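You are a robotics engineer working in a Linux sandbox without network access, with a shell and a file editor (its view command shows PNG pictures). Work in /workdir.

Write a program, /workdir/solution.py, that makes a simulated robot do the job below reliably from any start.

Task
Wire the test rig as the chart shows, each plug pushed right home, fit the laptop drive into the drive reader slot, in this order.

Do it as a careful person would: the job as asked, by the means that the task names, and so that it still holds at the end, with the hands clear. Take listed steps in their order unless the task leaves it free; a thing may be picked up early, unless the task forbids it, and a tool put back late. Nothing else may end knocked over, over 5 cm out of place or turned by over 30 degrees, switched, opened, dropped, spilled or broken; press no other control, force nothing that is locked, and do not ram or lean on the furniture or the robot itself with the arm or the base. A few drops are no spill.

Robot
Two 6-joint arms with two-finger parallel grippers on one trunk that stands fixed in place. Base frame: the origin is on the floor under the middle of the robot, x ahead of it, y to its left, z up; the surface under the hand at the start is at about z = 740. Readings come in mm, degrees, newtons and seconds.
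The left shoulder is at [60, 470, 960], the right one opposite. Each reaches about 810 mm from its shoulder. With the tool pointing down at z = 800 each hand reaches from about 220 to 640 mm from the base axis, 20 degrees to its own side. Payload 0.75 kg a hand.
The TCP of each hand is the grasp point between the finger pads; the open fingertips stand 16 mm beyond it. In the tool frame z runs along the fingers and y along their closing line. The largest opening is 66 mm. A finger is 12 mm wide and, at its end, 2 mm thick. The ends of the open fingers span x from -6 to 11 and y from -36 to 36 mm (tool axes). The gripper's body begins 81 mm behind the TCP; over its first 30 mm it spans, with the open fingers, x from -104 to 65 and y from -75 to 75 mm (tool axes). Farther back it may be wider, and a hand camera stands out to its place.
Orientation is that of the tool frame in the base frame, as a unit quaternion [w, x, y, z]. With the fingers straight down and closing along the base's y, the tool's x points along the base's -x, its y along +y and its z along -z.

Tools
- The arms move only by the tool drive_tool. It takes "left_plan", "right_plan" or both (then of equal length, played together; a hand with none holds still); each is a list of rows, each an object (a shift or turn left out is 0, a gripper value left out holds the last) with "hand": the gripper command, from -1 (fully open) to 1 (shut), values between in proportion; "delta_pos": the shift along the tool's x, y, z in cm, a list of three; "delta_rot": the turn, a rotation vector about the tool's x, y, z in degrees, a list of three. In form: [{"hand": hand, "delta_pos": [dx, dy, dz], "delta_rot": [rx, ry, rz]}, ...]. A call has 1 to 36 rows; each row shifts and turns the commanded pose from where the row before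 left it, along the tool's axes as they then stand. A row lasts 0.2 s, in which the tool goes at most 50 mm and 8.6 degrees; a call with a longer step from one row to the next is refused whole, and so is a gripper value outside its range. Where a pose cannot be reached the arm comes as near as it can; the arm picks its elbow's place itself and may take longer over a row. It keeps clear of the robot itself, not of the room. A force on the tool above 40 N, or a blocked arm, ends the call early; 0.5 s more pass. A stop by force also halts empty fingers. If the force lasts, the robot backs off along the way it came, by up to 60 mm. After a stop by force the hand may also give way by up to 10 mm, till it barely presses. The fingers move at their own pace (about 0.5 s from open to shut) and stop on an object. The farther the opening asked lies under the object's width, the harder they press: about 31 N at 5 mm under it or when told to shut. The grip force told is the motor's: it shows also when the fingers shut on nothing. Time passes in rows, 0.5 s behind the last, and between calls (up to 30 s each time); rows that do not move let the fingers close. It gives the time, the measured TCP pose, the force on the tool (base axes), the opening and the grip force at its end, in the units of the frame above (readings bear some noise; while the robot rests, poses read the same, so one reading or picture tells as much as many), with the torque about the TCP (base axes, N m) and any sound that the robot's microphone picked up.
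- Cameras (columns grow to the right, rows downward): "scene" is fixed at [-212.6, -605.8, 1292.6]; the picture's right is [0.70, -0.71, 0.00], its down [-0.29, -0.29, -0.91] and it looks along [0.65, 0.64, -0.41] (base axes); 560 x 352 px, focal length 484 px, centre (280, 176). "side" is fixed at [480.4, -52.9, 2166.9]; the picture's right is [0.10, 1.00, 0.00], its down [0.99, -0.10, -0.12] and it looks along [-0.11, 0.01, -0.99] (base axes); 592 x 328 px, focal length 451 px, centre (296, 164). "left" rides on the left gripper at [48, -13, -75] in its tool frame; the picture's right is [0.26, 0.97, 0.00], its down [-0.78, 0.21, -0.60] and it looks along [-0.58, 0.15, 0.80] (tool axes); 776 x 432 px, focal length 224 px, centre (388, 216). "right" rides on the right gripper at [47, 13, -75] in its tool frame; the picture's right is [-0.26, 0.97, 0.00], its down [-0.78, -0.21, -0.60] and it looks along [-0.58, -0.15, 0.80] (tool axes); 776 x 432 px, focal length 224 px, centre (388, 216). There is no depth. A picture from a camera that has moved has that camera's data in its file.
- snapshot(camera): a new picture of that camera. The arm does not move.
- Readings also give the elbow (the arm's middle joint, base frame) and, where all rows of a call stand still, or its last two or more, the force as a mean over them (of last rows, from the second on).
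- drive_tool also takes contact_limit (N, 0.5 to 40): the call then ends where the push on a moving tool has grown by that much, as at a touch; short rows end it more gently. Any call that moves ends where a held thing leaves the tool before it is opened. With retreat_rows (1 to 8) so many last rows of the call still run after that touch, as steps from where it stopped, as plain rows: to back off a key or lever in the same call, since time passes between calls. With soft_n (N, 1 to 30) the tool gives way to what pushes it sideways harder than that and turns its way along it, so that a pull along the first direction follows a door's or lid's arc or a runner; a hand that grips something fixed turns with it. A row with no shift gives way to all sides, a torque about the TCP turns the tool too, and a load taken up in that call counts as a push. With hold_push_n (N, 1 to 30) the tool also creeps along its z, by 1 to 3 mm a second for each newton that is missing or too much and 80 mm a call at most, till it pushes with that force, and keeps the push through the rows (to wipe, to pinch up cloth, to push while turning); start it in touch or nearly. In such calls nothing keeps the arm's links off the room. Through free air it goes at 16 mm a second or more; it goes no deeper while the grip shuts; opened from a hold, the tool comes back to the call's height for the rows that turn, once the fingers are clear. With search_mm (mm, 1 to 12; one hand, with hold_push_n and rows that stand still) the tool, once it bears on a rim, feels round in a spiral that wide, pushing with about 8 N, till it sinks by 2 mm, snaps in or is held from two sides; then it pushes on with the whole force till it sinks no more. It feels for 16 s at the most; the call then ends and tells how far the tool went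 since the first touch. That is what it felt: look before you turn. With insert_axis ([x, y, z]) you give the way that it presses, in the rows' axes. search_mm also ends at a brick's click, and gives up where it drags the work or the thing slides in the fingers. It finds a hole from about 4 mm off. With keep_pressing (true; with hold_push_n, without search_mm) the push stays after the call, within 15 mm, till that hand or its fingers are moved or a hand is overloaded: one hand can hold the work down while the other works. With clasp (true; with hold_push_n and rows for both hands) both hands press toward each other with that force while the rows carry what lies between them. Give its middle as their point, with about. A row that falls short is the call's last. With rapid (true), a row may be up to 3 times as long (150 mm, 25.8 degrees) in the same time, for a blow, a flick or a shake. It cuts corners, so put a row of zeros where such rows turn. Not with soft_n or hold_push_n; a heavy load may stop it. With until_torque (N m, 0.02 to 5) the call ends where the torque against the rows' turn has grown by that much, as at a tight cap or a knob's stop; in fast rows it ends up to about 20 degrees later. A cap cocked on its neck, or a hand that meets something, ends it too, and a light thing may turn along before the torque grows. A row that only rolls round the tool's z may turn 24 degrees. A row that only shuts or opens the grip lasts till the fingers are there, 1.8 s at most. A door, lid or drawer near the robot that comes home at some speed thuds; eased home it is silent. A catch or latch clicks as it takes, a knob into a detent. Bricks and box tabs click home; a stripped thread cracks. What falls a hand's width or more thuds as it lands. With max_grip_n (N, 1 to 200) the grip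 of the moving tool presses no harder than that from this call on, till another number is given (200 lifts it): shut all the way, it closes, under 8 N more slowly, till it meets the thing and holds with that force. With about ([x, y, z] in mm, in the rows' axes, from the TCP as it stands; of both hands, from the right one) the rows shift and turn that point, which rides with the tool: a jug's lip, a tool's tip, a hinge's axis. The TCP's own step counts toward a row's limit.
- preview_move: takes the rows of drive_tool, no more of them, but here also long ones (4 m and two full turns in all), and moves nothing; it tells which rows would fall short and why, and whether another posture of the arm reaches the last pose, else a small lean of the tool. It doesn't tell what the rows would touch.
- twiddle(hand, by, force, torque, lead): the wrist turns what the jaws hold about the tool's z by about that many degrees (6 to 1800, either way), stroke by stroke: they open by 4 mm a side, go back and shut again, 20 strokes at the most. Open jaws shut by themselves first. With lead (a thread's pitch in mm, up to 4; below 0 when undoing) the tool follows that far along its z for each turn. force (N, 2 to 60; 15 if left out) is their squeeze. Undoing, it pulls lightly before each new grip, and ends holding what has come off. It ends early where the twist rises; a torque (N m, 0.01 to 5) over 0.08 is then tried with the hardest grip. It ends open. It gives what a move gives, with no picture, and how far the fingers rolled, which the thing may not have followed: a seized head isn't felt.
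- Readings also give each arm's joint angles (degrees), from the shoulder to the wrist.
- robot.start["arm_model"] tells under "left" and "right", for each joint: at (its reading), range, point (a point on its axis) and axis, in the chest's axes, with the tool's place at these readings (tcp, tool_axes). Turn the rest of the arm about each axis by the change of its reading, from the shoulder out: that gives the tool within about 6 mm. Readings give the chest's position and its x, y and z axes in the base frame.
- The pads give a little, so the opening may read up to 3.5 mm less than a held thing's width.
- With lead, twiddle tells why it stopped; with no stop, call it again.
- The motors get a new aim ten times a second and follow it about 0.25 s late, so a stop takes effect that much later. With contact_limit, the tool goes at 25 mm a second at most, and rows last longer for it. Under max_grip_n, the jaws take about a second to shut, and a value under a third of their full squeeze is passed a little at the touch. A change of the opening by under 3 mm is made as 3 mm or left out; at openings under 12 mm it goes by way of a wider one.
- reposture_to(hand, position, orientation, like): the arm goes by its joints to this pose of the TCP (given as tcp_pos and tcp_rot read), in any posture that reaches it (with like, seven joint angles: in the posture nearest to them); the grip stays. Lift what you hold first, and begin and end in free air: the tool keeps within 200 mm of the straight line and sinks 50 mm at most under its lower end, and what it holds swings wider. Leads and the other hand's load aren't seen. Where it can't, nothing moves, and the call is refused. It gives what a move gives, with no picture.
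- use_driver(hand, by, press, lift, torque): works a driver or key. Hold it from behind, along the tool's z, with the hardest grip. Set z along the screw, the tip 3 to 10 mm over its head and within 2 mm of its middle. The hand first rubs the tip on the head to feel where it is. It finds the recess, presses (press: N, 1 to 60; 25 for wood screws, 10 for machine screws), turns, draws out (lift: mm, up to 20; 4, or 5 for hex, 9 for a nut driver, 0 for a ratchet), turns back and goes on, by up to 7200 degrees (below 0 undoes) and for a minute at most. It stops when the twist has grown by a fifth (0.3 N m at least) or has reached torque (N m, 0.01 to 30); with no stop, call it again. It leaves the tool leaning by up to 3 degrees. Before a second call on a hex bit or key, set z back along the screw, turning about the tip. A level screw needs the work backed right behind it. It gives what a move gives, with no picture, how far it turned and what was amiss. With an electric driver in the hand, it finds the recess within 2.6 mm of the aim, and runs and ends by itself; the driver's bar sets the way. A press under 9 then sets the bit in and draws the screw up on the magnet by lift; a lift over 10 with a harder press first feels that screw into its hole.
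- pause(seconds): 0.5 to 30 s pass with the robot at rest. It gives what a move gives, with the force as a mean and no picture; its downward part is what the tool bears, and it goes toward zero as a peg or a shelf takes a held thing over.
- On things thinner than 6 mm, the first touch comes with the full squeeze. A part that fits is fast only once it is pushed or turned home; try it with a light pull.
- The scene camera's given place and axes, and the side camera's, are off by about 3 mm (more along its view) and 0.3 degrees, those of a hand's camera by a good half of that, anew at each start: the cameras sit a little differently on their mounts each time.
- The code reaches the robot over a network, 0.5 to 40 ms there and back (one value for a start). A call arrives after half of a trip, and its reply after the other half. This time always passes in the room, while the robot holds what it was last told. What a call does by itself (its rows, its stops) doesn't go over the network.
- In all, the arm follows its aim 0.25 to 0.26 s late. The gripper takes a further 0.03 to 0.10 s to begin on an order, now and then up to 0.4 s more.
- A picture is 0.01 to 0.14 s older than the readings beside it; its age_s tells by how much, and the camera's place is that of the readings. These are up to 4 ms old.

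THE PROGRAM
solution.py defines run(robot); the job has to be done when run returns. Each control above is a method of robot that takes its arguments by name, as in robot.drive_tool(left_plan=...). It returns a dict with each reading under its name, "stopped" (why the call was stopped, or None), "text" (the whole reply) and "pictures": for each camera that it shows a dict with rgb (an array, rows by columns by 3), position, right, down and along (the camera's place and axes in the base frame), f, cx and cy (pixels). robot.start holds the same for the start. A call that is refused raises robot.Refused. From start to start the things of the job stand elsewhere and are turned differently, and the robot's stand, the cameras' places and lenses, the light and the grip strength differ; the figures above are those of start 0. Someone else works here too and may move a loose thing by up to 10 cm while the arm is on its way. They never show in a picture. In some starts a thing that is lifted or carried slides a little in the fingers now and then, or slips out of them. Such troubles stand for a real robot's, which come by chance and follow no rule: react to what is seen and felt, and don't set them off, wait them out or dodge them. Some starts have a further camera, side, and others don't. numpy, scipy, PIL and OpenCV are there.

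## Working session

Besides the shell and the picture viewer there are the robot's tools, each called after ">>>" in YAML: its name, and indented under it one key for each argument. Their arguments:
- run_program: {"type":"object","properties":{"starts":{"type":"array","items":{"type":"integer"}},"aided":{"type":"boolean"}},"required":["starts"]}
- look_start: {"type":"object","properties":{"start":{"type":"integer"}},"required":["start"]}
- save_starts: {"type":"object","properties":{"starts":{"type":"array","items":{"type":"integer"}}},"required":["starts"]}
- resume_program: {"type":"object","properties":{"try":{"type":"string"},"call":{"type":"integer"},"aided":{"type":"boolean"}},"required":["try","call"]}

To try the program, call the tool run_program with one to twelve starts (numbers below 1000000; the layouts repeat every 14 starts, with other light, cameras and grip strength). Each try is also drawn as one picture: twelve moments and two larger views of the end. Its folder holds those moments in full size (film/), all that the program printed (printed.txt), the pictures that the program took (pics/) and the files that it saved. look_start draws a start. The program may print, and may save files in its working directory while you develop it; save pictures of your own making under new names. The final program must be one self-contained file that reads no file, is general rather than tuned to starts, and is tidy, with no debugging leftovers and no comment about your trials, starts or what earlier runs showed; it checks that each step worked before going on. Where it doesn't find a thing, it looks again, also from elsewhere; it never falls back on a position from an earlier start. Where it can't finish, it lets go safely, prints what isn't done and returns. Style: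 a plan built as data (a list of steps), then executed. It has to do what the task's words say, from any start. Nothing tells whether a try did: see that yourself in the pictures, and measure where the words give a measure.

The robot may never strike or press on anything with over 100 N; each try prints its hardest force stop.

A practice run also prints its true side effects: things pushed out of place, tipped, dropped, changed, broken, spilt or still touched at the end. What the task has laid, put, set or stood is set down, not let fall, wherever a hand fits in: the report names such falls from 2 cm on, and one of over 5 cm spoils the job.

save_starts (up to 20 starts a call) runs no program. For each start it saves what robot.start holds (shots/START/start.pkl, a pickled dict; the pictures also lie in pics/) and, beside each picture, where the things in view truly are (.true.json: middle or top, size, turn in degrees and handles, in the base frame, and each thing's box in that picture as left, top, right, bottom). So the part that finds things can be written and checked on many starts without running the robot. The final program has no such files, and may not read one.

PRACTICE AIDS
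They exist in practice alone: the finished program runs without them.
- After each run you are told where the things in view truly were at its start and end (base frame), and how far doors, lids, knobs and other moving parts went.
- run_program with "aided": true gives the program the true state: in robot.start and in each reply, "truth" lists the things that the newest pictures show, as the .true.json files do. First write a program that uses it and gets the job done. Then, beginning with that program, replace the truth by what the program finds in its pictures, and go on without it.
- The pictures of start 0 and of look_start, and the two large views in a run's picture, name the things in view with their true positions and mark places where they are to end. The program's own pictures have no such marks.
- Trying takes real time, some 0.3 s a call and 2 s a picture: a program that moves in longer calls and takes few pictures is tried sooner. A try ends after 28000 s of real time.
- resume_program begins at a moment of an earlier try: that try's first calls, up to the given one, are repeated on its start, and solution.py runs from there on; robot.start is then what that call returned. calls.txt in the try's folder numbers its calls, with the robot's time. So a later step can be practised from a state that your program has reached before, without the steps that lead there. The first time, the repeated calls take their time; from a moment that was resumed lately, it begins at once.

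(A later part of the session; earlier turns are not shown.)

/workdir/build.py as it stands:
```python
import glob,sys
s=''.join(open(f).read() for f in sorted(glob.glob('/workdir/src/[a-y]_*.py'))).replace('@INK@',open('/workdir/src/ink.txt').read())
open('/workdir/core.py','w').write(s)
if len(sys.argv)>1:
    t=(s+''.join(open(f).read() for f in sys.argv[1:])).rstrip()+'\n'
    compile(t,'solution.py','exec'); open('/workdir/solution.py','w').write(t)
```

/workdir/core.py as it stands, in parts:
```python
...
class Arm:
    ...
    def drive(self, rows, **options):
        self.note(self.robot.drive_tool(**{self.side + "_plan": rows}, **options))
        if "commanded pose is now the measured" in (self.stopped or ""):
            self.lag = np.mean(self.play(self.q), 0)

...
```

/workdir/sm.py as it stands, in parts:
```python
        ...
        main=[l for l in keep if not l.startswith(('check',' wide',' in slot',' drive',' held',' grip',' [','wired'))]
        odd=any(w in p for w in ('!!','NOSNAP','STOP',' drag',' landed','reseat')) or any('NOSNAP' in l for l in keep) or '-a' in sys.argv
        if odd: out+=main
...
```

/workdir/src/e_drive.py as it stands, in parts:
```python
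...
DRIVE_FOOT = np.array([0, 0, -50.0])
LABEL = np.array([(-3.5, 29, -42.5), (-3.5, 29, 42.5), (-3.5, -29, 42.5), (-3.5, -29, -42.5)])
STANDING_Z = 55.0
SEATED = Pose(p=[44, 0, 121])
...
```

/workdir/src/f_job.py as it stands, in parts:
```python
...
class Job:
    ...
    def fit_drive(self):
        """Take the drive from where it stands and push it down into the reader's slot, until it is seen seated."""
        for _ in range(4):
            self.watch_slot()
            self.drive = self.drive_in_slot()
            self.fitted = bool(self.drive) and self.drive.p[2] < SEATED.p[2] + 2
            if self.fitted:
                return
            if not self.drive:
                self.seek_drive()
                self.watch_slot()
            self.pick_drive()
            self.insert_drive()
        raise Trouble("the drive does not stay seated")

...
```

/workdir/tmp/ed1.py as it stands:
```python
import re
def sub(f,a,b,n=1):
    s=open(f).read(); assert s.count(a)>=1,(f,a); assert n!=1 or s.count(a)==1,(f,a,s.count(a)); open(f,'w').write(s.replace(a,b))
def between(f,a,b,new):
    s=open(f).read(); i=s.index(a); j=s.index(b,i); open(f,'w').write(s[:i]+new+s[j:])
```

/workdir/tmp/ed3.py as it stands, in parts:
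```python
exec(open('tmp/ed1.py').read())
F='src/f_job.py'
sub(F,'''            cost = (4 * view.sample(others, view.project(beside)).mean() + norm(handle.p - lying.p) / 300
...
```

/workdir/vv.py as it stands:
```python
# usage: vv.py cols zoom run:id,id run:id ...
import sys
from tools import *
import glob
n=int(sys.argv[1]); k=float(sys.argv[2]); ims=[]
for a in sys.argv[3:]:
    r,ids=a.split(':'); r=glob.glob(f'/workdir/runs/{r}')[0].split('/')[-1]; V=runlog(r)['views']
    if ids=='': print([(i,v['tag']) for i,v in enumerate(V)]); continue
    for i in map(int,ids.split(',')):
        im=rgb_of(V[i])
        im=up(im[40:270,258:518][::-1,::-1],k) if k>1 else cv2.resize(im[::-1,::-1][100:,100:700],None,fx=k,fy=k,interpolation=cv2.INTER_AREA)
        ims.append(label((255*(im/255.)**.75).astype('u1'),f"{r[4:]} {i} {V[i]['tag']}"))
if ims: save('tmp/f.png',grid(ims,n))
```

```bash
cd /workdir && sed 's/, /,/g' runs/022_start24/log.txt | grep -v "^check.* 0.00\|^ wide.* 0.00" | cut -c1-330
```

```text
check black 440.0 [-0.5,-0.7,0.1,-0.5,0.6,0.0] 0.83 True
check red 329.0 [1.5,0.1,-0.2,0.1,-0.5,-0.2] 0.80 True
check black 264.0 [-0.6,0.2,-0.0,0.0,-0.0,-0.4] 0.69 True
check red 222.0 [1.7,0.1,-0.2,0.1,-0.8,0.5] 0.80 True
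check blue 0.0 [-0.8,0.1,0.3,1.0,1.0,-0.2] 0.83 True
check green -96.0 [-1.4,0.4,-0.0,0.7,0.2,-0.7] 0.85 True
prewired [-96,0,222,264,329,440]
survey {'blue138': [-70.0,133.0,41],'green96': [-7.0,-39.0,-61]}
== green 96 [-7.4,-39.5] -61 t=531 hazard [2.5,4.4] view 25
 tow right [-56.2,18.8] 4.5 0 8 [-47.6,27.5,0.0]
 down [0.1,1.8,0.0,-0.6,0.5,-0.2] grip 2.0
== green 96 [-35.2,1.3] -35 t=559 hazard [4.4,6.3] view 27
 grasp right cost 0.0 [-16.1,0.0,12.5] 25 48
 above [-1.7,0.0,1.2,-0.8,6.4,2.9] 1.00
 near [-1.0,-0.4,0.6,-2.3,5.6,2.4] 1.00
 down [0.4,-1.0,0.1,-0.0,0.3,0.7] grip 13.9
 draw out -30
  hold 1.00 [1.2,-0.2,-1.3,0.2,-0.2,-0.6]   hold 0.94 [-1.0,0.2,0.9,-0.4,-2.5,0.2] 
  at [96.0,0.0] [-1.3,0.0,-0.6] [-0.2,-2.4,-0.4] > [1.2,0.7,-0.7] 6 [3.7,-0.1,0.0] 20   10 [6.9,-0.6,0.1] 21   14 [7.4,-0.6,0.1] 27   18 [7.8,-0.2,0.2] 31   22 [8.1,-0.2,0.2] 35   22 [8.3,-0.3,0.2] 34   22 [8.6,-0.3,0.2] 35   22 [8.8,-0.2,0.2] 38   22 [9.1,-0.2,0.2] 30   25 [9.0,0.0,0.1] 6  STOP
  hold 1.00 [0.3,0.1,-0.3,0.2,0.7,-0.1]   hold 1.00 [0.1,-0.2,-0.0,0.3,-0.6,-0.3] 
  at [96.0,0.0] [-2.1,0.9,-0.4] [0.9,-0.1,-0.1] > [1.2,0.9,-1.8] 6 [3.8,-0.0,-0.6] 21   10 [7.3,-0.2,-0.4] 14   14 [8.4,-0.1,-0.5] 19   18 [9.4,-0.3,-0.6] 31   22 [10.0,-0.2,-0.5] 34   22 [10.2,-0.2,-0.5] 40   22 [10.3,-0.3,-0.5] 35   22 [10.5,-0.1,-0.4] 28   22 [10.8,-0.2,-0.4] 33   25 [10.9,-0.4,-0.3] 34   25 [10.9,-0.3,-0.3] 
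  hold 0.94 [0.3,0.0,-0.1,-0.2,-1.4,0.7]   hold 1.00 [0.4,-0.2,-0.2,-0.1,-0.7,-0.2] 
  at [96.0,-1.4] [-2.9,-0.2,-0.5] [-0.0,-1.9,0.5] > [2.6,-1.4,0.0] 6 [4.0,-0.8,1.4] 16   10 [6.2,-0.6,1.6] 7   14 [7.7,-0.5,1.9] 19   18 [9.7,-0.4,1.6] 25   22 [11.0,-0.3,1.4] 33   22 [11.0,-0.2,1.3] 31   22 [11.9,-0.3,1.5] 33   22 [12.8,-0.1,1.7] 28   22 [14.7,-0.1,1.6] 27 snap 
== blue 138 [-5.5,123.0] 30 t=669 hazard [13.8,13.8] view 37
 tow right [-52.3,99.3] 4.5 0 22 [-47.6,27.5,0.0]
 down [-1.9,1.9,-0.5,-0.1,0.3,0.5] grip 2.5
== blue 138 [-51.1,172.3] 62 t=695 hazard [0.4,0.4] view 39
 grasp right cost 0.8 [-13.1,0.0,14.0] 25 48
 above [-0.7,0.1,0.4,-0.4,-0.5,0.1] 1.00
 near [-0.9,0.5,0.5,0.4,-0.2,0.6] 1.00
 down [0.3,-0.5,-0.1,-0.9,1.1,0.5] grip 14.8
 draw out 40
  hold 0.96 [0.5,-0.6,-0.4,0.2,0.8,-0.4]   hold 1.00 [-0.3,-0.2,0.2,0.2,-0.2,-0.3] 
  at [138.0,0.0] [-2.5,0.3,0.3] [0.8,1.1,-0.6] > [1.0,0.4,-0.1] 6 [2.5,0.3,0.1] 15   10 [3.5,0.1,0.1] 12   14 [4.6,0.1,0.2] 28   18 [5.8,-0.0,-0.1] 21   22 [9.9,-0.5,0.2] 31 snap 
check black 440.0 [-0.4,-0.6,0.1,-0.5,0.5,0.1] 0.86 True
check red 329.0 [0.8,0.0,-0.1,0.0,-0.3,-0.3] 0.80 True
check black 264.0 [-0.5,0.0,-0.0,0.0,0.1,-0.5] 0.69 True
check red 222.0 [1.8,-0.1,-0.1,0.1,-0.3,0.3] 0.75 True
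check blue 138.0 [-0.6,-0.2,0.2,0.8,0.8,-0.2] 0.86 True
check green 96.0 [-2.9,-1.0,0.0,0.0,0.5,3.7] 0.92 True
 wide [-2.9,-1.0,0.0,0.0,0.5,3.7] 0.92
check green 96.0 [-1.7,-0.6,0.3,-1.5,0.1,4.2] 0.97 True
check blue 0.0 [-2.3,0.4,0.2,1.0,0.7,-1.0] 0.91 True
check green -96.0 [-1.4,0.4,0.1,0.9,0.4,-1.4] 0.82 True
 in slot [0.1,-0.0,12.5,-1.6,0.1,0.4] 0.40 True
 drive [0.4,0.5,-1.1,-0.2,-1.1,-1.9] 1.00
 drive [-1.2,-0.3,0.0,-0.1,-0.1,0.2] 0.81
 grip 5.9
 held [0.3,-1.1,2.0,-0.4,0.0,0.8] 0.75 True
 held [0.2,0.0,-0.0,-0.1,0.1,0.3] 0.75 True
 [0.9,-0.1,28.8] [-0.3,0.2,21.7] [-0.2,0.2,18.2] [-0.2,1.0,12.0] [0.1,0.7,4.0] 8 [-0.6,-0.1,4.1]  16 [-0.3,-0.1,4.0]  0.1 [-0.3,0.1,4.2]  in slot [-0.1,-1.2,0.1,-0.2,-0.2,-0.2] 1.00 True
wired 8 t 850.4
```

```bash
cd /workdir && python vv.py 4 0 022_start24: | cut -c1-1500; python vv.py 3 1 022_start24:25,27,37,39,48,50
```

```text
[(0, None), (1, 'cal'), (2, 'cal'), (3, 'cal'), (4, 'cal'), (5, 'cal'), (6, 'check black'), (7, 'check red'), (8, 'check black'), (9, 'check red'), (10, 'check blue'), (11, 'check blue'), (12, 'check blue'), (13, 'check green'), (14, 'check green'), (15, 'check green'), (16, 'check blue'), (17, 'check green'), (18, 'down'), (19, 'down'), (20, 'down'), (21, 'down'), (22, 'down'), (23, 'down'), (24, 'drive seek'), (25, 'down'), (26, 'tow'), (27, 'down'), (28, 'green above'), (29, 'green near'), (30, 'gripped'), (31, 'pre'), (32, 'close'), (33, 'pre'), (34, 'close'), (35, 'pre'), (36, 'close'), (37, 'down'), (38, 'tow'), (39, 'down'), (40, 'blue above'), (41, 'blue near'), (42, 'gripped'), (43, 'pre'), (44, 'close'), (45, 'check black'), (46, 'check red'), (47, 'check black'), (48, 'check red'), (49, 'check blue'), (50, 'check green'), (51, 'check green'), (52, 'check blue'), (53, 'check green'), (54, 'drive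 in slot'), (55, 'drive seek'), (56, 'drive above'), (57, 'drive above'), (58, 'drive held'), (59, 'drive held'), (60, 'drive in slot')]
```

View /workdir/tmp/f.png

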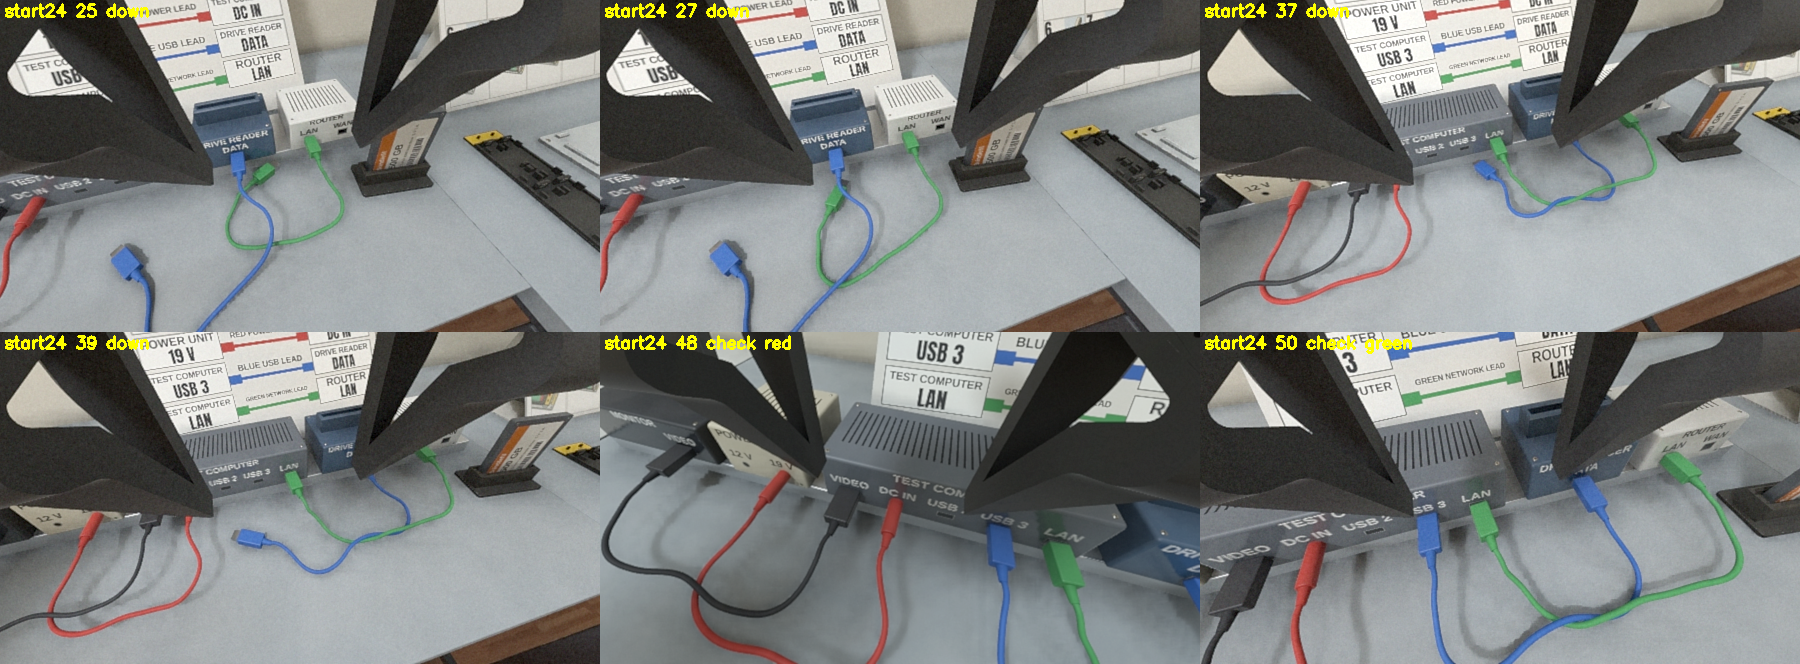

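```bash
cd /workdir && cat > tmp/ed4.py <<'EOF'
exec(open('tmp/ed1.py').read())
sub('src/e_drive.py',"[(-3.5, 29, -42.5), (-3.5, 29, 42.5), (-3.5, -29, 42.5), (-3.5, -29, -42.5)]","[(-3.5, 29, -38), (-3.5, 29, 42.3), (-3.5, -29, 42.3), (-3.5, -29, -38)]")
sub('src/f_job.py',"self.drive.p[2] < SEATED.p[2] + 2","self.drive.p[2] < SEATED.p[2] + 2.5")
EOF
python tmp/ed4.py; python build.py src/y_dbg.txt && python -c "import solution"
```

```text
(no output)
```

>>> run_program:
  starts: [41,42,43,44,45,46,47,48,49,50,51,52]

```text
start 41: the program ran to its end; ended at 651 s after 401 calls; force stops 2, the hardest at 40 N; side effects: none; picture: runs/023_start41/film.png
truly, at the start (base frame, mm): black video lead middle [387.0, 317.0, 743.0]; black plug middle [475.0, 322.0, 745.0], turned -118.0 degrees; black plug middle [432.0, 241.0, 745.0], turned -118.0 degrees; red power lead middle [376.0, 83.0, 743.0]; red plug middle [432.0, 151.0, 746.0], turned -71.0 degrees; red plug middle [462.0, 64.0, 746.0], turned -71.0 degrees; blue usb lead middle [355.0, -5.0, 744.0]; blue plug middle [442.0, 6.0, 746.0], turned -114.0 degrees; blue plug middle [404.0, -80.0, 745.0], turned -116.0 degrees; green network lead middle [389.0, -181.0, 743.0]; green plug middle [477.0, -172.0, 746.0], turned -116.0 degrees; green plug middle [440.0, -256.0, 746.0], turned -115.0 degrees; laptop drive middle [438.0, -402.0, 795.0], turned -145.0 degrees; drive reader slot top [541.0, -195.0, 811.0], turned -90.0 degrees; drive holder middle [438.0, -402.0, 753.0], turned -145.0 degrees; wiring chart middle [704.0, -78.0, 873.0], turned -88.0 degrees
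truly, at the end (base frame, mm): black video lead middle [415.0, 155.0, 770.0]; black plug middle [482.0, 244.0, 777.0], turned -89.0 degrees; black plug middle [482.0, 69.0, 778.0], turned -90.0 degrees; red power lead middle [409.0, 81.0, 769.0]; red plug middle [483.0, 134.0, 779.0], turned -90.0 degrees; red plug middle [483.0, 27.0, 778.0], turned -90.0 degrees; blue usb lead middle [411.0, -127.0, 769.0]; blue plug middle [483.0, -58.0, 778.0], turned -89.0 degrees; blue plug middle [483.0, -194.0, 778.0], turned -91.0 degrees; green network lead middle [427.0, -203.0, 776.0]; green plug middle [485.0, -100.0, 778.0], turned -87.0 degrees; green plug middle [487.0, -291.0, 778.0], turned -90.0 degrees; laptop drive middle [542.0, -196.0, 861.0], turned -91.0 degrees; drive reader slot top [541.0, -195.0, 811.0], turned -90.0 degrees; drive holder middle [438.0, -403.0, 753.0], turned -147.0 degrees; battery shell middle [346.0, -545.0, 747.0], turned -2.0 degrees

start 42: the program ran to its end; ended at 585 s after 368 calls; force stops 2, the hardest at 40 N; side effects: none; picture: runs/023_start42/film.png
truly, at the start (base frame, mm): black video lead middle [388.0, 305.0, 743.0]; black plug middle [475.0, 318.0, 745.0], turned -113.0 degrees; black plug middle [439.0, 233.0, 745.0], turned -113.0 degrees; red power lead middle [358.0, 151.0, 743.0]; red plug middle [446.0, 156.0, 746.0], turned -118.0 degrees; red plug middle [403.0, 75.0, 746.0], turned -118.0 degrees; blue usb lead middle [376.0, -166.0, 743.0]; blue plug middle [457.0, -129.0, 745.0], turned -94.0 degrees; blue plug middle [446.0, -215.0, 745.0], turned -94.0 degrees; green network lead middle [381.0, -209.0, 744.0]; green plug middle [466.0, -179.0, 746.0], turned -100.0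 degrees; green plug middle [447.0, -269.0, 746.0], turned -100.0 degrees; laptop drive middle [448.0, -382.0, 795.0], turned -103.0 degrees; drive reader slot top [541.0, -195.0, 811.0], turned -90.0 degrees; drive holder middle [448.0, -382.0, 753.0], turned -103.0 degrees; wiring chart middle [696.0, 26.0, 873.0], turned -94.0 degrees
truly, at the end (base frame, mm): black video lead middle [415.0, 157.0, 772.0]; black plug middle [482.0, 245.0, 778.0], turned -90.0 degrees; black plug middle [482.0, 70.0, 778.0], turned -92.0 degrees; red power lead middle [409.0, 79.0, 771.0]; red plug middle [483.0, 134.0, 779.0], turned -89.0 degrees; red plug middle [484.0, 27.0, 778.0], turned -89.0 degrees; blue usb lead middle [412.0, -125.0, 767.0]; blue plug middle [483.0, -57.0, 778.0], turned -90.0 degrees; blue plug middle [483.0, -195.0, 778.0], turned -91.0 degrees; green network lead middle [420.0, -194.0, 771.0]; green plug middle [487.0, -99.0, 778.0], turned -90.0 degrees; green plug middle [486.0, -291.0, 778.0], turned -91.0 degrees; laptop drive middle [543.0, -196.0, 861.0], turned -90.0 degrees; drive reader slot top [541.0, -195.0, 811.0], turned -90.0 degrees; drive holder middle [447.0, -382.0, 753.0], turned -103.0 degrees; battery shell middle [346.0, -545.0, 747.0], turned -2.0 degrees

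start 43: the program ran to its end; ended at 765 s after 449 calls; force stops 0; side effects: none; picture: runs/023_start43/film.png
truly, at the start (base frame, mm): black video lead middle [376.0, 249.0, 743.0]; black plug middle [464.0, 254.0, 745.0], turned -118.0 degrees; black plug middle [420.0, 173.0, 745.0], turned -118.0 degrees; red power lead middle [325.0, 9.0, 743.0]; red plug middle [387.0, 71.0, 746.0], turned -76.0 degrees; red plug middle [409.0, -18.0, 746.0], turned -76.0 degrees; blue usb lead middle [378.0, -242.0, 743.0]; blue plug middle [427.0, -170.0, 745.0], turned -66.0 degrees; blue plug middle [465.0, -253.0, 745.0], turned -66.0 degrees; green network lead middle [318.0, -312.0, 743.0]; green plug middle [396.0, -269.0, 747.0], turned -92.0 degrees; green plug middle [393.0, -361.0, 746.0], turned -92.0 degrees; laptop drive middle [402.0, -512.0, 795.0], turned -142.0 degrees; drive reader slot top [542.0, -295.0, 811.0], turned -90.0 degrees; wiring chart middle [724.0, -162.0, 873.0], turned -87.0 degrees; drive holder middle [402.0, -512.0, 753.0], turned -142.0 degrees
truly, at the end (base frame, mm): black video lead middle [416.0, 60.0, 769.0]; black plug middle [482.0, 145.0, 778.0], turned -90.0 degrees; black plug middle [483.0, -31.0, 778.0], turned -90.0 degrees; red power lead middle [415.0, -17.0, 758.0]; red plug middle [482.0, 35.0, 779.0], turned -92.0 degrees; red plug middle [484.0, -73.0, 778.0], turned -90.0 degrees; blue usb lead middle [411.0, -227.0, 765.0]; blue plug middle [483.0, -158.0, 778.0], turned -88.0 degrees; blue plug middle [483.0, -294.0, 777.0], turned -91.0 degrees; green network lead middle [420.0, -295.0, 770.0]; green plug middle [486.0, -199.0, 778.0], turned -89.0 degrees; green plug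 middle [487.0, -391.0, 778.0], turned -90.0 degrees; laptop drive middle [543.0, -295.0, 861.0], turned -90.0 degrees; drive reader slot top [542.0, -295.0, 811.0], turned -90.0 degrees; drive holder middle [402.0, -512.0, 753.0], turned -142.0 degrees; caddy middle [417.0, 525.0, 755.0], turned -90.0 degrees
Trouble with plug 8 of 8: no arm gets a black plug to its socket

start 44: the program ran to its end; ended at 602 s after 375 calls; force stops 1, the hardest at 40 N; side effects: none; picture: runs/023_start44/film.png
truly, at the start (base frame, mm): black video lead middle [379.0, 286.0, 743.0]; black plug middle [448.0, 340.0, 745.0], turned -84.0 degrees; black plug middle [458.0, 248.0, 745.0], turned -84.0 degrees; red power lead middle [381.0, 35.0, 743.0]; red plug middle [427.0, 110.0, 746.0], turned -63.0 degrees; red plug middle [469.0, 28.0, 746.0], turned -63.0 degrees; blue usb lead middle [341.0, -48.0, 743.0]; blue plug middle [402.0, 15.0, 745.0], turned -76.0 degrees; blue plug middle [425.0, -74.0, 745.0], turned -76.0 degrees; green network lead middle [379.0, -253.0, 743.0]; green plug middle [445.0, -193.0, 746.0], turned -78.0 degrees; green plug middle [464.0, -283.0, 746.0], turned -78.0 degrees; laptop drive middle [454.0, -381.0, 795.0], turned -90.0 degrees; drive reader slot top [541.0, -195.0, 811.0], turned -90.0 degrees; drive holder middle [454.0, -381.0, 753.0], turned -90.0 degrees
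truly, at the end (base frame, mm): black video lead middle [416.0, 155.0, 771.0]; black plug middle [482.0, 245.0, 778.0], turned -89.0 degrees; black plug middle [482.0, 69.0, 778.0], turned -90.0 degrees; red power lead middle [409.0, 81.0, 769.0]; red plug middle [484.0, 27.0, 778.0], turned -92.0 degrees; blue usb lead middle [411.0, -123.0, 769.0]; blue plug middle [484.0, -57.0, 778.0], turned -90.0 degrees; blue plug middle [483.0, -193.0, 777.0], turned -95.0 degrees; green network lead middle [422.0, -195.0, 766.0]; green plug middle [486.0, -99.0, 778.0], turned -90.0 degrees; green plug middle [487.0, -291.0, 778.0], turned -90.0 degrees; laptop drive middle [541.0, -196.0, 861.0], turned -91.0 degrees; drive reader slot top [541.0, -195.0, 811.0], turned -90.0 degrees; drive holder middle [453.0, -381.0, 753.0], turned -90.0 degrees; battery shell middle [346.0, -545.0, 747.0], turned -2.0 degrees; caddy middle [417.0, 625.0, 755.0], turned -90.0 degrees

start 45: the program ran to its end; ended at 1356 s after 877 calls; force stops 2, the hardest at 40 N; side effects: none; picture: runs/023_start45/film.png
truly, at the start (base frame, mm): black video lead middle [378.0, 200.0, 743.0]; black plug middle [430.0, 243.0, 745.0], turned -64.0 degrees; black plug middle [471.0, 160.0, 745.0], turned -63.0 degrees; red power lead middle [295.0, 96.0, 741.0]; red plug middle [357.0, 158.0, 746.0], turned -76.0 degrees; red plug middle [379.0, 70.0, 746.0], turned -76.0 degrees; blue usb lead middle [331.0, -32.0, 743.0]; blue plug middle [409.0, 7.0, 745.0], turned -95.0 degrees; blue plug middle [402.0, -84.0, 745.0], turned -95.0 degrees; green network lead middle [319.0, -212.0, 743.0]; green plug middle [405.0, -189.0, 746.0], turned -106.0 degrees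; green plug middle [380.0, -278.0, 746.0], turned -106.0 degrees; laptop drive middle [455.0, -374.0, 795.0], turned -140.0 degrees; drive reader slot top [542.0, -195.0, 811.0], turned -90.0 degrees; drive holder middle [455.0, -374.0, 753.0], turned -140.0 degrees; wiring chart middle [718.0, -8.0, 873.0], turned -86.0 degrees
truly, at the end (base frame, mm): black video lead middle [421.0, 165.0, 771.0]; black plug middle [482.0, 245.0, 777.0], turned -89.0 degrees; black plug middle [482.0, 70.0, 778.0], turned -91.0 degrees; red power lead middle [410.0, 82.0, 766.0]; red plug middle [484.0, 135.0, 778.0], turned -91.0 degrees; red plug middle [484.0, 27.0, 778.0], turned -90.0 degrees; blue usb lead middle [411.0, -121.0, 767.0]; blue plug middle [483.0, -57.0, 778.0], turned -90.0 degrees; blue plug middle [484.0, -195.0, 778.0], turned -91.0 degrees; green network lead middle [398.0, -141.0, 779.0]; green plug middle [485.0, -98.0, 778.0], turned -90.0 degrees; green plug middle [386.0, -209.0, 748.0], turned 109.0 degrees; laptop drive middle [455.0, -374.0, 795.0], turned -140.0 degrees; drive reader slot top [542.0, -195.0, 811.0], turned -90.0 degrees; drive holder middle [455.0, -374.0, 753.0], turned -140.0 degrees; battery shell middle [346.0, -545.0, 747.0], turned -2.0 degrees
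Trouble with plug 4 of 8: something lay in the way beside a green plug
Trouble with plug 6 of 8: it slipped out of the fingers
Trouble with plug 6 of 8: something lay in the way beside a green plug
Trouble with plug 8 of 8: something lay in the way beside a green plug
Trouble with plug 8 of 8: something lay in the way beside a green plug
Trouble with plug 8 of 8: something lay in the way beside a green plug
Trouble with plug 8 of 8: something lay in the way beside a green plug
Trouble with the check of the wiring: something lay in the way beside a green plug
Trouble with the check of the wiring: something lay in the way beside a green plug
Trouble with the check of the wiring: something lay in the way beside a green plug
Trouble with the check of the wiring: something lay in the way beside a green plug
Trouble with the check of the wiring: something lay in the way beside a green plug
Not done: the check of the wiring
Not done: the green lead in the router's LAN socket
Not done: the drive in the reader's slot

start 46: the program ran to its end; ended at 568 s after 349 calls; force stops 0; side effects: none; picture: runs/023_start46/film.png
truly, at the start (base frame, mm): black video lead middle [329.0, 289.0, 743.0]; black plug middle [411.0, 319.0, 745.0], turned -101.0 degrees; black plug middle [393.0, 229.0, 745.0], turned -101.0 degrees; red power lead middle [351.0, 98.0, 743.0]; red plug middle [428.0, 142.0, 746.0], turned -92.0 degrees; red plug middle [425.0, 50.0, 746.0], turned -92.0 degrees; blue usb lead middle [366.0, -73.0, 743.0]; blue plug middle [439.0, -22.0, 745.0], turned -87.0 degrees; blue plug middle [444.0, -114.0, 745.0], turned -87.0 degrees; green network lead middle [345.0, -213.0, 743.0]; green plug middle [435.0, -212.0, 746.0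], turned -120.0 degrees; green plug middle [388.0, -291.0, 746.0], turned -120.0 degrees; laptop drive middle [435.0, -405.0, 795.0], turned -126.0 degrees; drive reader slot top [542.0, -195.0, 811.0], turned -90.0 degrees; drive holder middle [435.0, -405.0, 753.0], turned -126.0 degrees; wiring chart middle [722.0, -72.0, 873.0], turned -86.0 degrees
truly, at the end (base frame, mm): black video lead middle [416.0, 156.0, 769.0]; black plug middle [482.0, 245.0, 778.0], turned -90.0 degrees; black plug middle [482.0, 70.0, 778.0], turned -91.0 degrees; red power lead middle [409.0, 79.0, 767.0]; red plug middle [484.0, 134.0, 778.0], turned -90.0 degrees; red plug middle [484.0, 27.0, 778.0], turned -89.0 degrees; blue usb lead middle [411.0, -123.0, 767.0]; blue plug middle [483.0, -57.0, 778.0], turned -90.0 degrees; blue plug middle [482.0, -193.0, 777.0], turned -94.0 degrees; green network lead middle [421.0, -194.0, 770.0]; green plug middle [487.0, -99.0, 778.0], turned -90.0 degrees; green plug middle [487.0, -290.0, 778.0], turned -91.0 degrees; laptop drive middle [541.0, -194.0, 861.0], turned -91.0 degrees; drive reader slot top [542.0, -195.0, 811.0], turned -90.0 degrees; drive holder middle [435.0, -405.0, 753.0], turned -126.0 degrees; battery shell middle [346.0, -545.0, 747.0], turned -2.0 degrees

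start 47: the program ran to its end; ended at 573 s after 354 calls; force stops 0; side effects: none; picture: runs/023_start47/film.png
truly, at the start (base frame, mm): black video lead middle [387.0, 192.0, 743.0]; black plug middle [453.0, 249.0, 745.0], turned -81.0 degrees; black plug middle [468.0, 158.0, 745.0], turned -81.0 degrees; red power lead middle [304.0, 137.0, 742.0]; red plug middle [390.0, 157.0, 746.0], turned -108.0 degrees; red plug middle [362.0, 70.0, 746.0], turned -108.0 degrees; blue usb lead middle [339.0, -50.0, 743.0]; blue plug middle [411.0, 1.0, 745.0], turned -86.0 degrees; blue plug middle [417.0, -91.0, 745.0], turned -86.0 degrees; green network lead middle [332.0, -230.0, 743.0]; green plug middle [380.0, -155.0, 746.0], turned -63.0 degrees; green plug middle [421.0, -237.0, 746.0], turned -63.0 degrees; laptop drive middle [421.0, -399.0, 795.0], turned -125.0 degrees; drive reader slot top [541.0, -195.0, 811.0], turned -90.0 degrees; drive holder middle [421.0, -399.0, 753.0], turned -125.0 degrees
truly, at the end (base frame, mm): black video lead middle [416.0, 155.0, 769.0]; black plug middle [482.0, 245.0, 778.0], turned -89.0 degrees; black plug middle [482.0, 70.0, 778.0], turned -91.0 degrees; red power lead middle [409.0, 80.0, 773.0]; red plug middle [484.0, 134.0, 778.0], turned -90.0 degrees; red plug middle [483.0, 27.0, 779.0], turned -90.0 degrees; blue usb lead middle [411.0, -126.0, 769.0]; blue plug middle [483.0, -57.0, 777.0], turned -90.0 degrees; blue plug middle [483.0, -195.0, 778.0], turned -91.0 degrees; green network lead middle [422.0, -197.0, 766.0]; green plug middle [486.0, -99.0, 778.0], turned -90.0 degrees; green plug middle [486.0, -291.0, 778.0], turned -91.0 degrees; laptop drive middle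 [543.0, -196.0, 861.0], turned -90.0 degrees; drive reader slot top [541.0, -195.0, 811.0], turned -90.0 degrees; drive holder middle [421.0, -399.0, 753.0], turned -125.0 degrees; battery shell middle [346.0, -545.0, 747.0], turned -2.0 degrees

start 48: the program ran to its end; ended at 551 s after 340 calls; force stops 0; side effects: none; picture: runs/023_start48/film.png
truly, at the start (base frame, mm): black video lead middle [354.0, 210.0, 743.0]; black plug middle [409.0, 279.0, 745.0], turned -70.0 degrees; black plug middle [441.0, 193.0, 745.0], turned -70.0 degrees; red power lead middle [401.0, 30.0, 743.0]; red plug middle [478.0, 73.0, 746.0], turned -92.0 degrees; red plug middle [474.0, -19.0, 746.0], turned -92.0 degrees; blue usb lead middle [353.0, 2.0, 744.0]; blue plug middle [439.0, 20.0, 745.0], turned -109.0 degrees; blue plug middle [408.0, -66.0, 745.0], turned -110.0 degrees; green network lead middle [339.0, -220.0, 743.0]; green plug middle [398.0, -152.0, 746.0], turned -72.0 degrees; green plug middle [427.0, -239.0, 746.0], turned -72.0 degrees; laptop drive middle [428.0, -371.0, 795.0], turned -111.0 degrees; drive reader slot top [541.0, -195.0, 811.0], turned -90.0 degrees; drive holder middle [428.0, -371.0, 753.0], turned -111.0 degrees; battery shell middle [346.0, -545.0, 747.0], turned -2.0 degrees
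truly, at the end (base frame, mm): black video lead middle [416.0, 156.0, 772.0]; black plug middle [482.0, 245.0, 778.0], turned -90.0 degrees; black plug middle [482.0, 69.0, 778.0], turned -91.0 degrees; red power lead middle [410.0, 79.0, 776.0]; red plug middle [484.0, 134.0, 778.0], turned -91.0 degrees; red plug middle [484.0, 27.0, 778.0], turned -90.0 degrees; blue usb lead middle [411.0, -126.0, 769.0]; blue plug middle [483.0, -58.0, 778.0], turned -89.0 degrees; blue plug middle [483.0, -195.0, 777.0], turned -91.0 degrees; green network lead middle [422.0, -197.0, 765.0]; green plug middle [487.0, -99.0, 778.0], turned -90.0 degrees; green plug middle [486.0, -291.0, 778.0], turned -91.0 degrees; laptop drive middle [542.0, -196.0, 861.0], turned -90.0 degrees; drive reader slot top [541.0, -195.0, 811.0], turned -90.0 degrees; drive holder middle [428.0, -371.0, 753.0], turned -111.0 degrees; battery shell middle [346.0, -545.0, 747.0], turned -2.0 degrees

start 49: the program ran to its end; ended at 571 s after 360 calls; force stops 0; side effects: none; picture: runs/023_start49/film.png
truly, at the start (base frame, mm): black video lead middle [354.0, 204.0, 743.0]; black plug middle [393.0, 282.0, 745.0], turned -58.0 degrees; black plug middle [442.0, 204.0, 745.0], turned -58.0 degrees; red power lead middle [302.0, 107.0, 742.0]; red plug middle [386.0, 130.0, 746.0], turned -106.0 degrees; red plug middle [361.0, 42.0, 746.0], turned -106.0 degrees; blue usb lead middle [376.0, -71.0, 743.0]; blue plug middle [440.0, -11.0, 745.0], turned -79.0 degrees; blue plug middle [458.0, -102.0, 745.0], turned -79.0 degrees; green network lead middle [388.0, -260.0, 743.0]; green plug middle [475.0, -243.0, 746.0], turned -110.0 degrees; green plug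 middle [444.0, -330.0, 746.0], turned -110.0 degrees; laptop drive middle [430.0, -404.0, 795.0], turned -162.0 degrees; drive reader slot top [542.0, -195.0, 811.0], turned -90.0 degrees; drive holder middle [430.0, -404.0, 753.0], turned -162.0 degrees; wiring chart middle [693.0, -92.0, 873.0], turned -91.0 degrees
truly, at the end (base frame, mm): black video lead middle [416.0, 156.0, 771.0]; black plug middle [482.0, 245.0, 778.0], turned -90.0 degrees; black plug middle [482.0, 70.0, 778.0], turned -91.0 degrees; red power lead middle [409.0, 81.0, 769.0]; red plug middle [484.0, 134.0, 778.0], turned -90.0 degrees; red plug middle [483.0, 27.0, 778.0], turned -90.0 degrees; blue usb lead middle [411.0, -126.0, 768.0]; blue plug middle [482.0, -57.0, 778.0], turned -89.0 degrees; blue plug middle [483.0, -195.0, 777.0], turned -91.0 degrees; green network lead middle [420.0, -193.0, 772.0]; green plug middle [486.0, -99.0, 778.0], turned -89.0 degrees; green plug middle [486.0, -290.0, 778.0], turned -92.0 degrees; laptop drive middle [542.0, -194.0, 861.0], turned -90.0 degrees; drive reader slot top [542.0, -195.0, 811.0], turned -90.0 degrees; drive holder middle [430.0, -404.0, 753.0], turned -162.0 degrees; battery shell middle [346.0, -545.0, 747.0], turned -2.0 degrees

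start 50: the program ran to its end; ended at 580 s after 367 calls; force stops 1, the hardest at 40 N; side effects: none; picture: runs/023_start50/film.png
truly, at the start (base frame, mm): black video lead middle [352.0, 322.0, 743.0]; black plug middle [436.0, 348.0, 745.0], turned -104.0 degrees; black plug middle [413.0, 259.0, 745.0], turned -104.0 degrees; red power lead middle [351.0, 55.0, 743.0]; red plug middle [419.0, 112.0, 746.0], turned -81.0 degrees; red plug middle [433.0, 21.0, 746.0], turned -81.0 degrees; blue usb lead middle [334.0, -108.0, 744.0]; blue plug middle [419.0, -47.0, 745.0], turned -76.0 degrees; blue plug middle [399.0, -163.0, 749.0], turned -94.0 degrees; green network lead middle [360.0, -187.0, 743.0]; green plug middle [457.0, -187.0, 746.0], turned -117.0 degrees; green plug middle [391.0, -272.0, 746.0], turned -127.0 degrees; laptop drive middle [400.0, -390.0, 795.0], turned -144.0 degrees; drive reader slot top [541.0, -195.0, 811.0], turned -90.0 degrees; drive holder middle [400.0, -390.0, 753.0], turned -144.0 degrees
truly, at the end (base frame, mm): black video lead middle [414.0, 156.0, 773.0]; black plug middle [482.0, 245.0, 779.0], turned -89.0 degrees; black plug middle [482.0, 70.0, 778.0], turned -92.0 degrees; red power lead middle [409.0, 81.0, 769.0]; red plug middle [483.0, 134.0, 779.0], turned -90.0 degrees; red plug middle [484.0, 27.0, 778.0], turned -91.0 degrees; blue usb lead middle [415.0, -129.0, 769.0]; blue plug middle [483.0, -58.0, 778.0], turned -89.0 degrees; blue plug middle [484.0, -195.0, 778.0], turned -90.0 degrees; green network lead middle [419.0, -192.0, 769.0]; green plug middle [486.0, -100.0, 778.0], turned -88.0 degrees; green plug middle [486.0, -291.0, 778.0], turned -90.0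 degrees; laptop drive middle [542.0, -195.0, 861.0], turned -91.0 degrees; drive reader slot top [541.0, -195.0, 811.0], turned -90.0 degrees; drive holder middle [400.0, -391.0, 753.0], turned -144.0 degrees; battery shell middle [346.0, -545.0, 747.0], turned -2.0 degrees

start 51: the program ran to its end; ended at 551 s after 335 calls; force stops 0; side effects: none; picture: runs/023_start51/film.png
truly, at the start (base frame, mm): black video lead middle [387.0, 153.0, 743.0]; black plug middle [431.0, 230.0, 745.0], turned -61.0 degrees; black plug middle [475.0, 149.0, 745.0], turned -61.0 degrees; red power lead middle [374.0, -48.0, 743.0]; red plug middle [449.0, -1.0, 746.0], turned -89.0 degrees; red plug middle [450.0, -93.0, 746.0], turned -89.0 degrees; blue usb lead middle [369.0, -219.0, 745.0]; blue plug middle [428.0, -142.0, 745.0], turned -75.0 degrees; blue plug middle [452.0, -231.0, 745.0], turned -75.0 degrees; green network lead middle [344.0, -336.0, 743.0]; green plug middle [386.0, -257.0, 746.0], turned -58.0 degrees; green plug middle [434.0, -335.0, 746.0], turned -58.0 degrees; laptop drive middle [400.0, -434.0, 795.0], turned -132.0 degrees; drive reader slot top [541.0, -245.0, 811.0], turned -90.0 degrees; drive holder middle [400.0, -434.0, 753.0], turned -132.0 degrees; wiring chart middle [711.0, -80.0, 873.0], turned -87.0 degrees
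truly, at the end (base frame, mm): black video lead middle [416.0, 106.0, 770.0]; black plug middle [482.0, 19.0, 778.0], turned -90.0 degrees; red power lead middle [409.0, 31.0, 767.0]; red plug middle [483.0, 84.0, 778.0], turned -90.0 degrees; red plug middle [484.0, -23.0, 777.0], turned -90.0 degrees; blue usb lead middle [409.0, -186.0, 773.0]; blue plug middle [483.0, -107.0, 778.0], turned -90.0 degrees; blue plug middle [483.0, -245.0, 778.0], turned -91.0 degrees; green network lead middle [421.0, -245.0, 768.0]; green plug middle [487.0, -149.0, 778.0], turned -90.0 degrees; green plug middle [486.0, -341.0, 778.0], turned -90.0 degrees; laptop drive middle [542.0, -246.0, 861.0], turned -90.0 degrees; drive reader slot top [541.0, -245.0, 811.0], turned -90.0 degrees; drive holder middle [398.0, -434.0, 753.0], turned -133.0 degrees; caddy middle [417.0, 575.0, 755.0], turned -90.0 degrees; battery shell middle [346.0, -595.0, 747.0], turned -2.0 degrees

start 52: the program ran to its end; ended at 636 s after 397 calls; force stops 0; side effects: none; picture: runs/023_start52/film.png
truly, at the start (base frame, mm): black video lead middle [384.0, 248.0, 743.0]; black plug middle [469.0, 267.0, 745.0], turned -109.0 degrees; black plug middle [440.0, 180.0, 745.0], turned -109.0 degrees; red power lead middle [328.0, 79.0, 743.0]; red plug middle [396.0, 135.0, 746.0], turned -83.0 degrees; red plug middle [408.0, 43.0, 746.0], turned -83.0 degrees; blue usb lead middle [395.0, -40.0, 743.0]; blue plug middle [473.0, 1.0, 745.0], turned -93.0 degrees; blue plug middle [467.0, -90.0, 745.0], turned -93.0 degrees; green network lead middle [297.0, -183.0, 742.0]; green plug middle [380.0, -150.0, 746.0], turned -99.0 degrees; green plug middle [365.0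, -241.0, 746.0], turned -99.0 degrees; laptop drive middle [437.0, -380.0, 795.0], turned -97.0 degrees; drive reader slot top [541.0, -195.0, 811.0], turned -90.0 degrees; drive holder middle [437.0, -380.0, 753.0], turned -97.0 degrees; wiring chart middle [699.0, -115.0, 873.0], turned -85.0 degrees
truly, at the end (base frame, mm): black video lead middle [416.0, 156.0, 770.0]; black plug middle [483.0, 245.0, 778.0], turned -90.0 degrees; black plug middle [482.0, 69.0, 778.0], turned -91.0 degrees; red power lead middle [410.0, 80.0, 768.0]; red plug middle [484.0, 134.0, 778.0], turned -91.0 degrees; red plug middle [484.0, 27.0, 778.0], turned -90.0 degrees; blue usb lead middle [411.0, -127.0, 771.0]; blue plug middle [484.0, -57.0, 778.0], turned -90.0 degrees; blue plug middle [483.0, -195.0, 778.0], turned -90.0 degrees; green network lead middle [421.0, -200.0, 772.0]; green plug middle [486.0, -99.0, 778.0], turned -89.0 degrees; green plug middle [486.0, -291.0, 778.0], turned -91.0 degrees; laptop drive middle [541.0, -196.0, 861.0], turned -91.0 degrees; drive reader slot top [541.0, -195.0, 811.0], turned -90.0 degrees; drive holder middle [436.0, -380.0, 753.0], turned -97.0 degrees; battery shell middle [346.0, -545.0, 747.0], turned -2.0 degrees
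Trouble with plug 2 of 8: it slipped out of the fingers
Trouble with plug 6 of 8: it slipped out of the fingers
Trouble with plug 7 of 8: a plug has slid too far in the fingers
```

```bash
cd /workdir && sed -i "s/' drag',/' tow',' hand over',/" sm.py && python sm.py 023_start45 | cut -c1-200 | head -75
```

```text
##### 023_start45 gre96 blu0 blu138 gre-96 red222 bla264 red329 red329 gre-96 gre-96 red329 bla440 gre-96 gre-96 gre-96 gre-96 gre-96 gre-96 gre-96 gre-96 resblue resblack gre-96 gre-96 blu0 gre-96 gr
== green 96 [-82.1,2.9] -16 t=57 hazard [0.0,0.7] view 13
 grasp right cost 0.0 [-16.1,0.0,12.5] 25 48
 above [-0.2,-0.4,0.1,0.5,0.1,-0.6] 1.00
 near [0.1,-0.4,-0.1,-0.0,-0.6,-0.6] 0.96
 down [-0.0,-0.5,0.2,0.1,0.2,0.3] grip 13.9
  hold 1.00 [0.9,-0.1,0.4,-0.2,-0.2,-1.4]   hold 1.00 [-0.3,0.2,0.4,-0.0,-1.7,0.7] 
  at [96.0,0.0] [-2.4,0.3,0.1] [0.1,-2.2,-0.7] [1.3,-0.3,-0.9] 3.4/17 4.8/20 7.1/19 8.5/29 9.0/34 9.4/37 9.7/30 9.8/34 10.1/26 10.2/36 10.2/8 NOSNAP STOP
  hold 1.00 [0.0,0.2,-0.2,0.0,0.7,0.4]   hold 1.00 [-0.4,0.1,0.2,0.0,0.6,-0.3] 
  at [96.0,0.0] [-2.1,0.7,0.5] [0.2,1.3,-0.2] [1.8,-0.4,0.9] 2.9/9 3.4/18 4.7/17 8.0/15 9.6/30 10.9/27 11.8/26 13.6/22 snap
== green -96 [-29.7,-42.6] -23 t=229 hazard [4.7,4.7] view 33
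 grasp right cost -0.2 [-16.1,0.0,12.5] 25 48
 above [1.2,0.1,0.4,-8.7,-8.3,1.6] 0.86
 near [2.8,0.6,0.7,-18.5,-5.8,-4.2] 0.65
 down [0.5,0.0,0.7,-0.1,-0.1,-0.4] grip 18.0
!! Trouble with plug 4 of 8: something lay in the way beside a green plug call 155 view 36
== red 329 [-131.7,360.2] 63 t=350 hazard [0.0,4.7] view 48
 grasp left cost -0.0 [-16.1,0.0,13.2] 25 48
 above [0.7,-0.7,0.0,0.7,-0.6,-0.0] 0.93
 near [1.0,-2.0,0.7,1.3,-1.8,-0.3] 0.87
 down [0.7,-0.4,0.3,0.0,-0.0,0.3] grip 10.5
 draw out 40
  hold 0.87 [1.5,0.8,-1.2,0.1,-0.7,2.6]  SLID  hold 0.90 [0.2,0.5,-0.7,0.0,1.6,0.9]   hold 0.88 [-0.3,-0.0,0.4,-0.0,-0.3,0.1] 
  at [329.0,0.0] [-2.5,0.4,0.6] [-0.1,1.4,0.6] [1.1,-0.3,-0.9] 2.6/18 4.8/18 5.2/25 5.3/28 6.1/34 6.1/32 6.1/35 7.2/35 7.4/34 8.0/35 18.2/20 18.4/36 17.8/2 NOSNAP STOP
!! Trouble with plug 6 of 8: it slipped out of the fingers call 259 view 55
== red 329 [-21.2,330.1] 175 t=409 hazard [0.0,4.8] view 55
 tow left [-16.3,329.7] 11.7 180 22 [-26.0,15.0,0.0]
 down [-0.3,0.2,-0.6,0.0,0.3,0.0] grip 10.7
== green -96 [-31.1,-42.6] -37 t=437 hazard [6.1,6.2] view 57
 tow right [-57.5,-22.6] 7.3 0 8 [-30.0,0.0,0.0]
 down [-0.7,0.1,-0.1,-0.4,0.6,-0.4] grip 11.7
== green -96 [-30.5,-42.6] -38 t=458 hazard [6.2,6.3] view 59
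 grasp right cost 2.6 [-20.1,0.0,12.5] 25 48
 above [0.5,-2.0,-0.2,-8.8,-0.7,-0.8] 0.86
 near [3.7,-1.5,-1.8,2.9,-5.6,2.7] 0.81
 down [-0.3,-0.2,0.5,-0.2,0.3,0.4] grip 11.7
!! Trouble with plug 6 of 8: something lay in the way beside a green plug call 301 view 62
== green -96 [-32.5,-43.3] -38 t=577 hazard [5.9,5.9] view 74
 tow right [-58.3,-22.8] 7.3 0 8 [-30.0,0.0,0.0]
 down [-0.3,-0.7,-0.1,0.3,-0.3,0.1] grip 11.9
== green -96 [-31.5,-42.2] -35 t=596 hazard [6.1,6.1] view 76
 grasp right cost 0.8 [-20.1,0.0,12.5] 25 48
 above [4.2,-1.5,-3.6,-5.7,-7.1,-0.0] 0.87
 near [7.0,-0.2,-2.7,-11.9,-5.6,0.4] 0.83
 down [-0.3,0.1,-0.0,0.2,0.1,-0.3] grip 11.7
!! Trouble with plug 8 of 8: something lay in the way beside a green plug call 390 view 79
== green -96 [-31.5,-40.4] -35 t=617 hazard [7.0,7.0] view 79
 tow right [-58.4,-21.3] 7.3 0 8 [-26.0,-15.0,0.0]
 down [-0.8,-0.1,-0.7,-0.6,1.0,0.1] grip 11.7
== green -96 [-31.7,-39.6] -35 t=641 hazard [7.3,7.3] view 81
 grasp right cost 0.8 [-20.1,0.0,12.5] 25 48
 above [0.6,-0.9,-0.3,-9.9,-2.2,0.9] 0.88
 near [5.0,-1.4,-1.8,-4.8,-8.8,1.8] 0.86
 down [1.0,-0.6,0.2,-0.1,-0.2,-0.3] grip 11.9
!! Trouble with plug 8 of 8: something lay in the way beside a green plug call 419 view 84
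== green -96 [-33.0,-39.6] -34 t=660 hazard [7.2,7.2] view 84
 tow right [-60.3,-21.0] 7.3 0 8 [-26.0,-15.0,0.0]
 down [-0.4,-0.4,0.1,-0.0,0.2,0.1] grip 11.9
== green -96 [-32.9,-38.2] -34 t=683 hazard [7.9,7.9] view 86
 grasp right cost 0.8 [-20.1,0.0,12.5] 25 48
 above [2.1,-1.0,-0.3,-9.6,-2.6,1.0] 0.88
 near [5.9,-1.7,-1.7,-5.9,-8.4,1.0] 0.77
 down [0.1,-0.4,-0.4,0.2,-0.5,-0.5] grip 11.9
!! Trouble with plug 8 of 8: something lay in the way beside a green plug call 449 view 89
== green -96 [-33.3,-39.2] -34 t=704 hazard [7.4,7.4] view 89
 tow right [-60.7,-20.8] 7.3 0 8 [-26.0,-15.0,0.0]
 down [0.0,-0.3,-0.6,-0.4,0.7,-0.1] grip 11.7
== green -96 [-32.7,-36.7] -31 t=726 hazard [8.3,8.3] view 91
 grasp right cost -0.2 [-16.1,0.0,12.5] 25 48
 above [1.6,-0.4,-0.7,-9.0,-2.2,1.0] 0.82
 near [5.1,-1.1,-1.8,-7.3,-7.3,2.5] 0.81
 down [0.3,0.1,0.7,0.5,-0.3,-0.5] grip 11.9
!! Trouble with plug 8 of 8: something lay in the way beside a green plug call 476 view 94
check black 264.0 [2.1,-0.2,0.0,0.0,0.1,0.4] 0.17 True
 wide [-3.2,1.7,-0.5,0.7,-2.2,-9.0] 0.96
```

```bash
cd /workdir && python vv.py 4 2 023_start45:19,20,21,33,34,35,57,58,53,54,55,59
```

```text
(no output)
```

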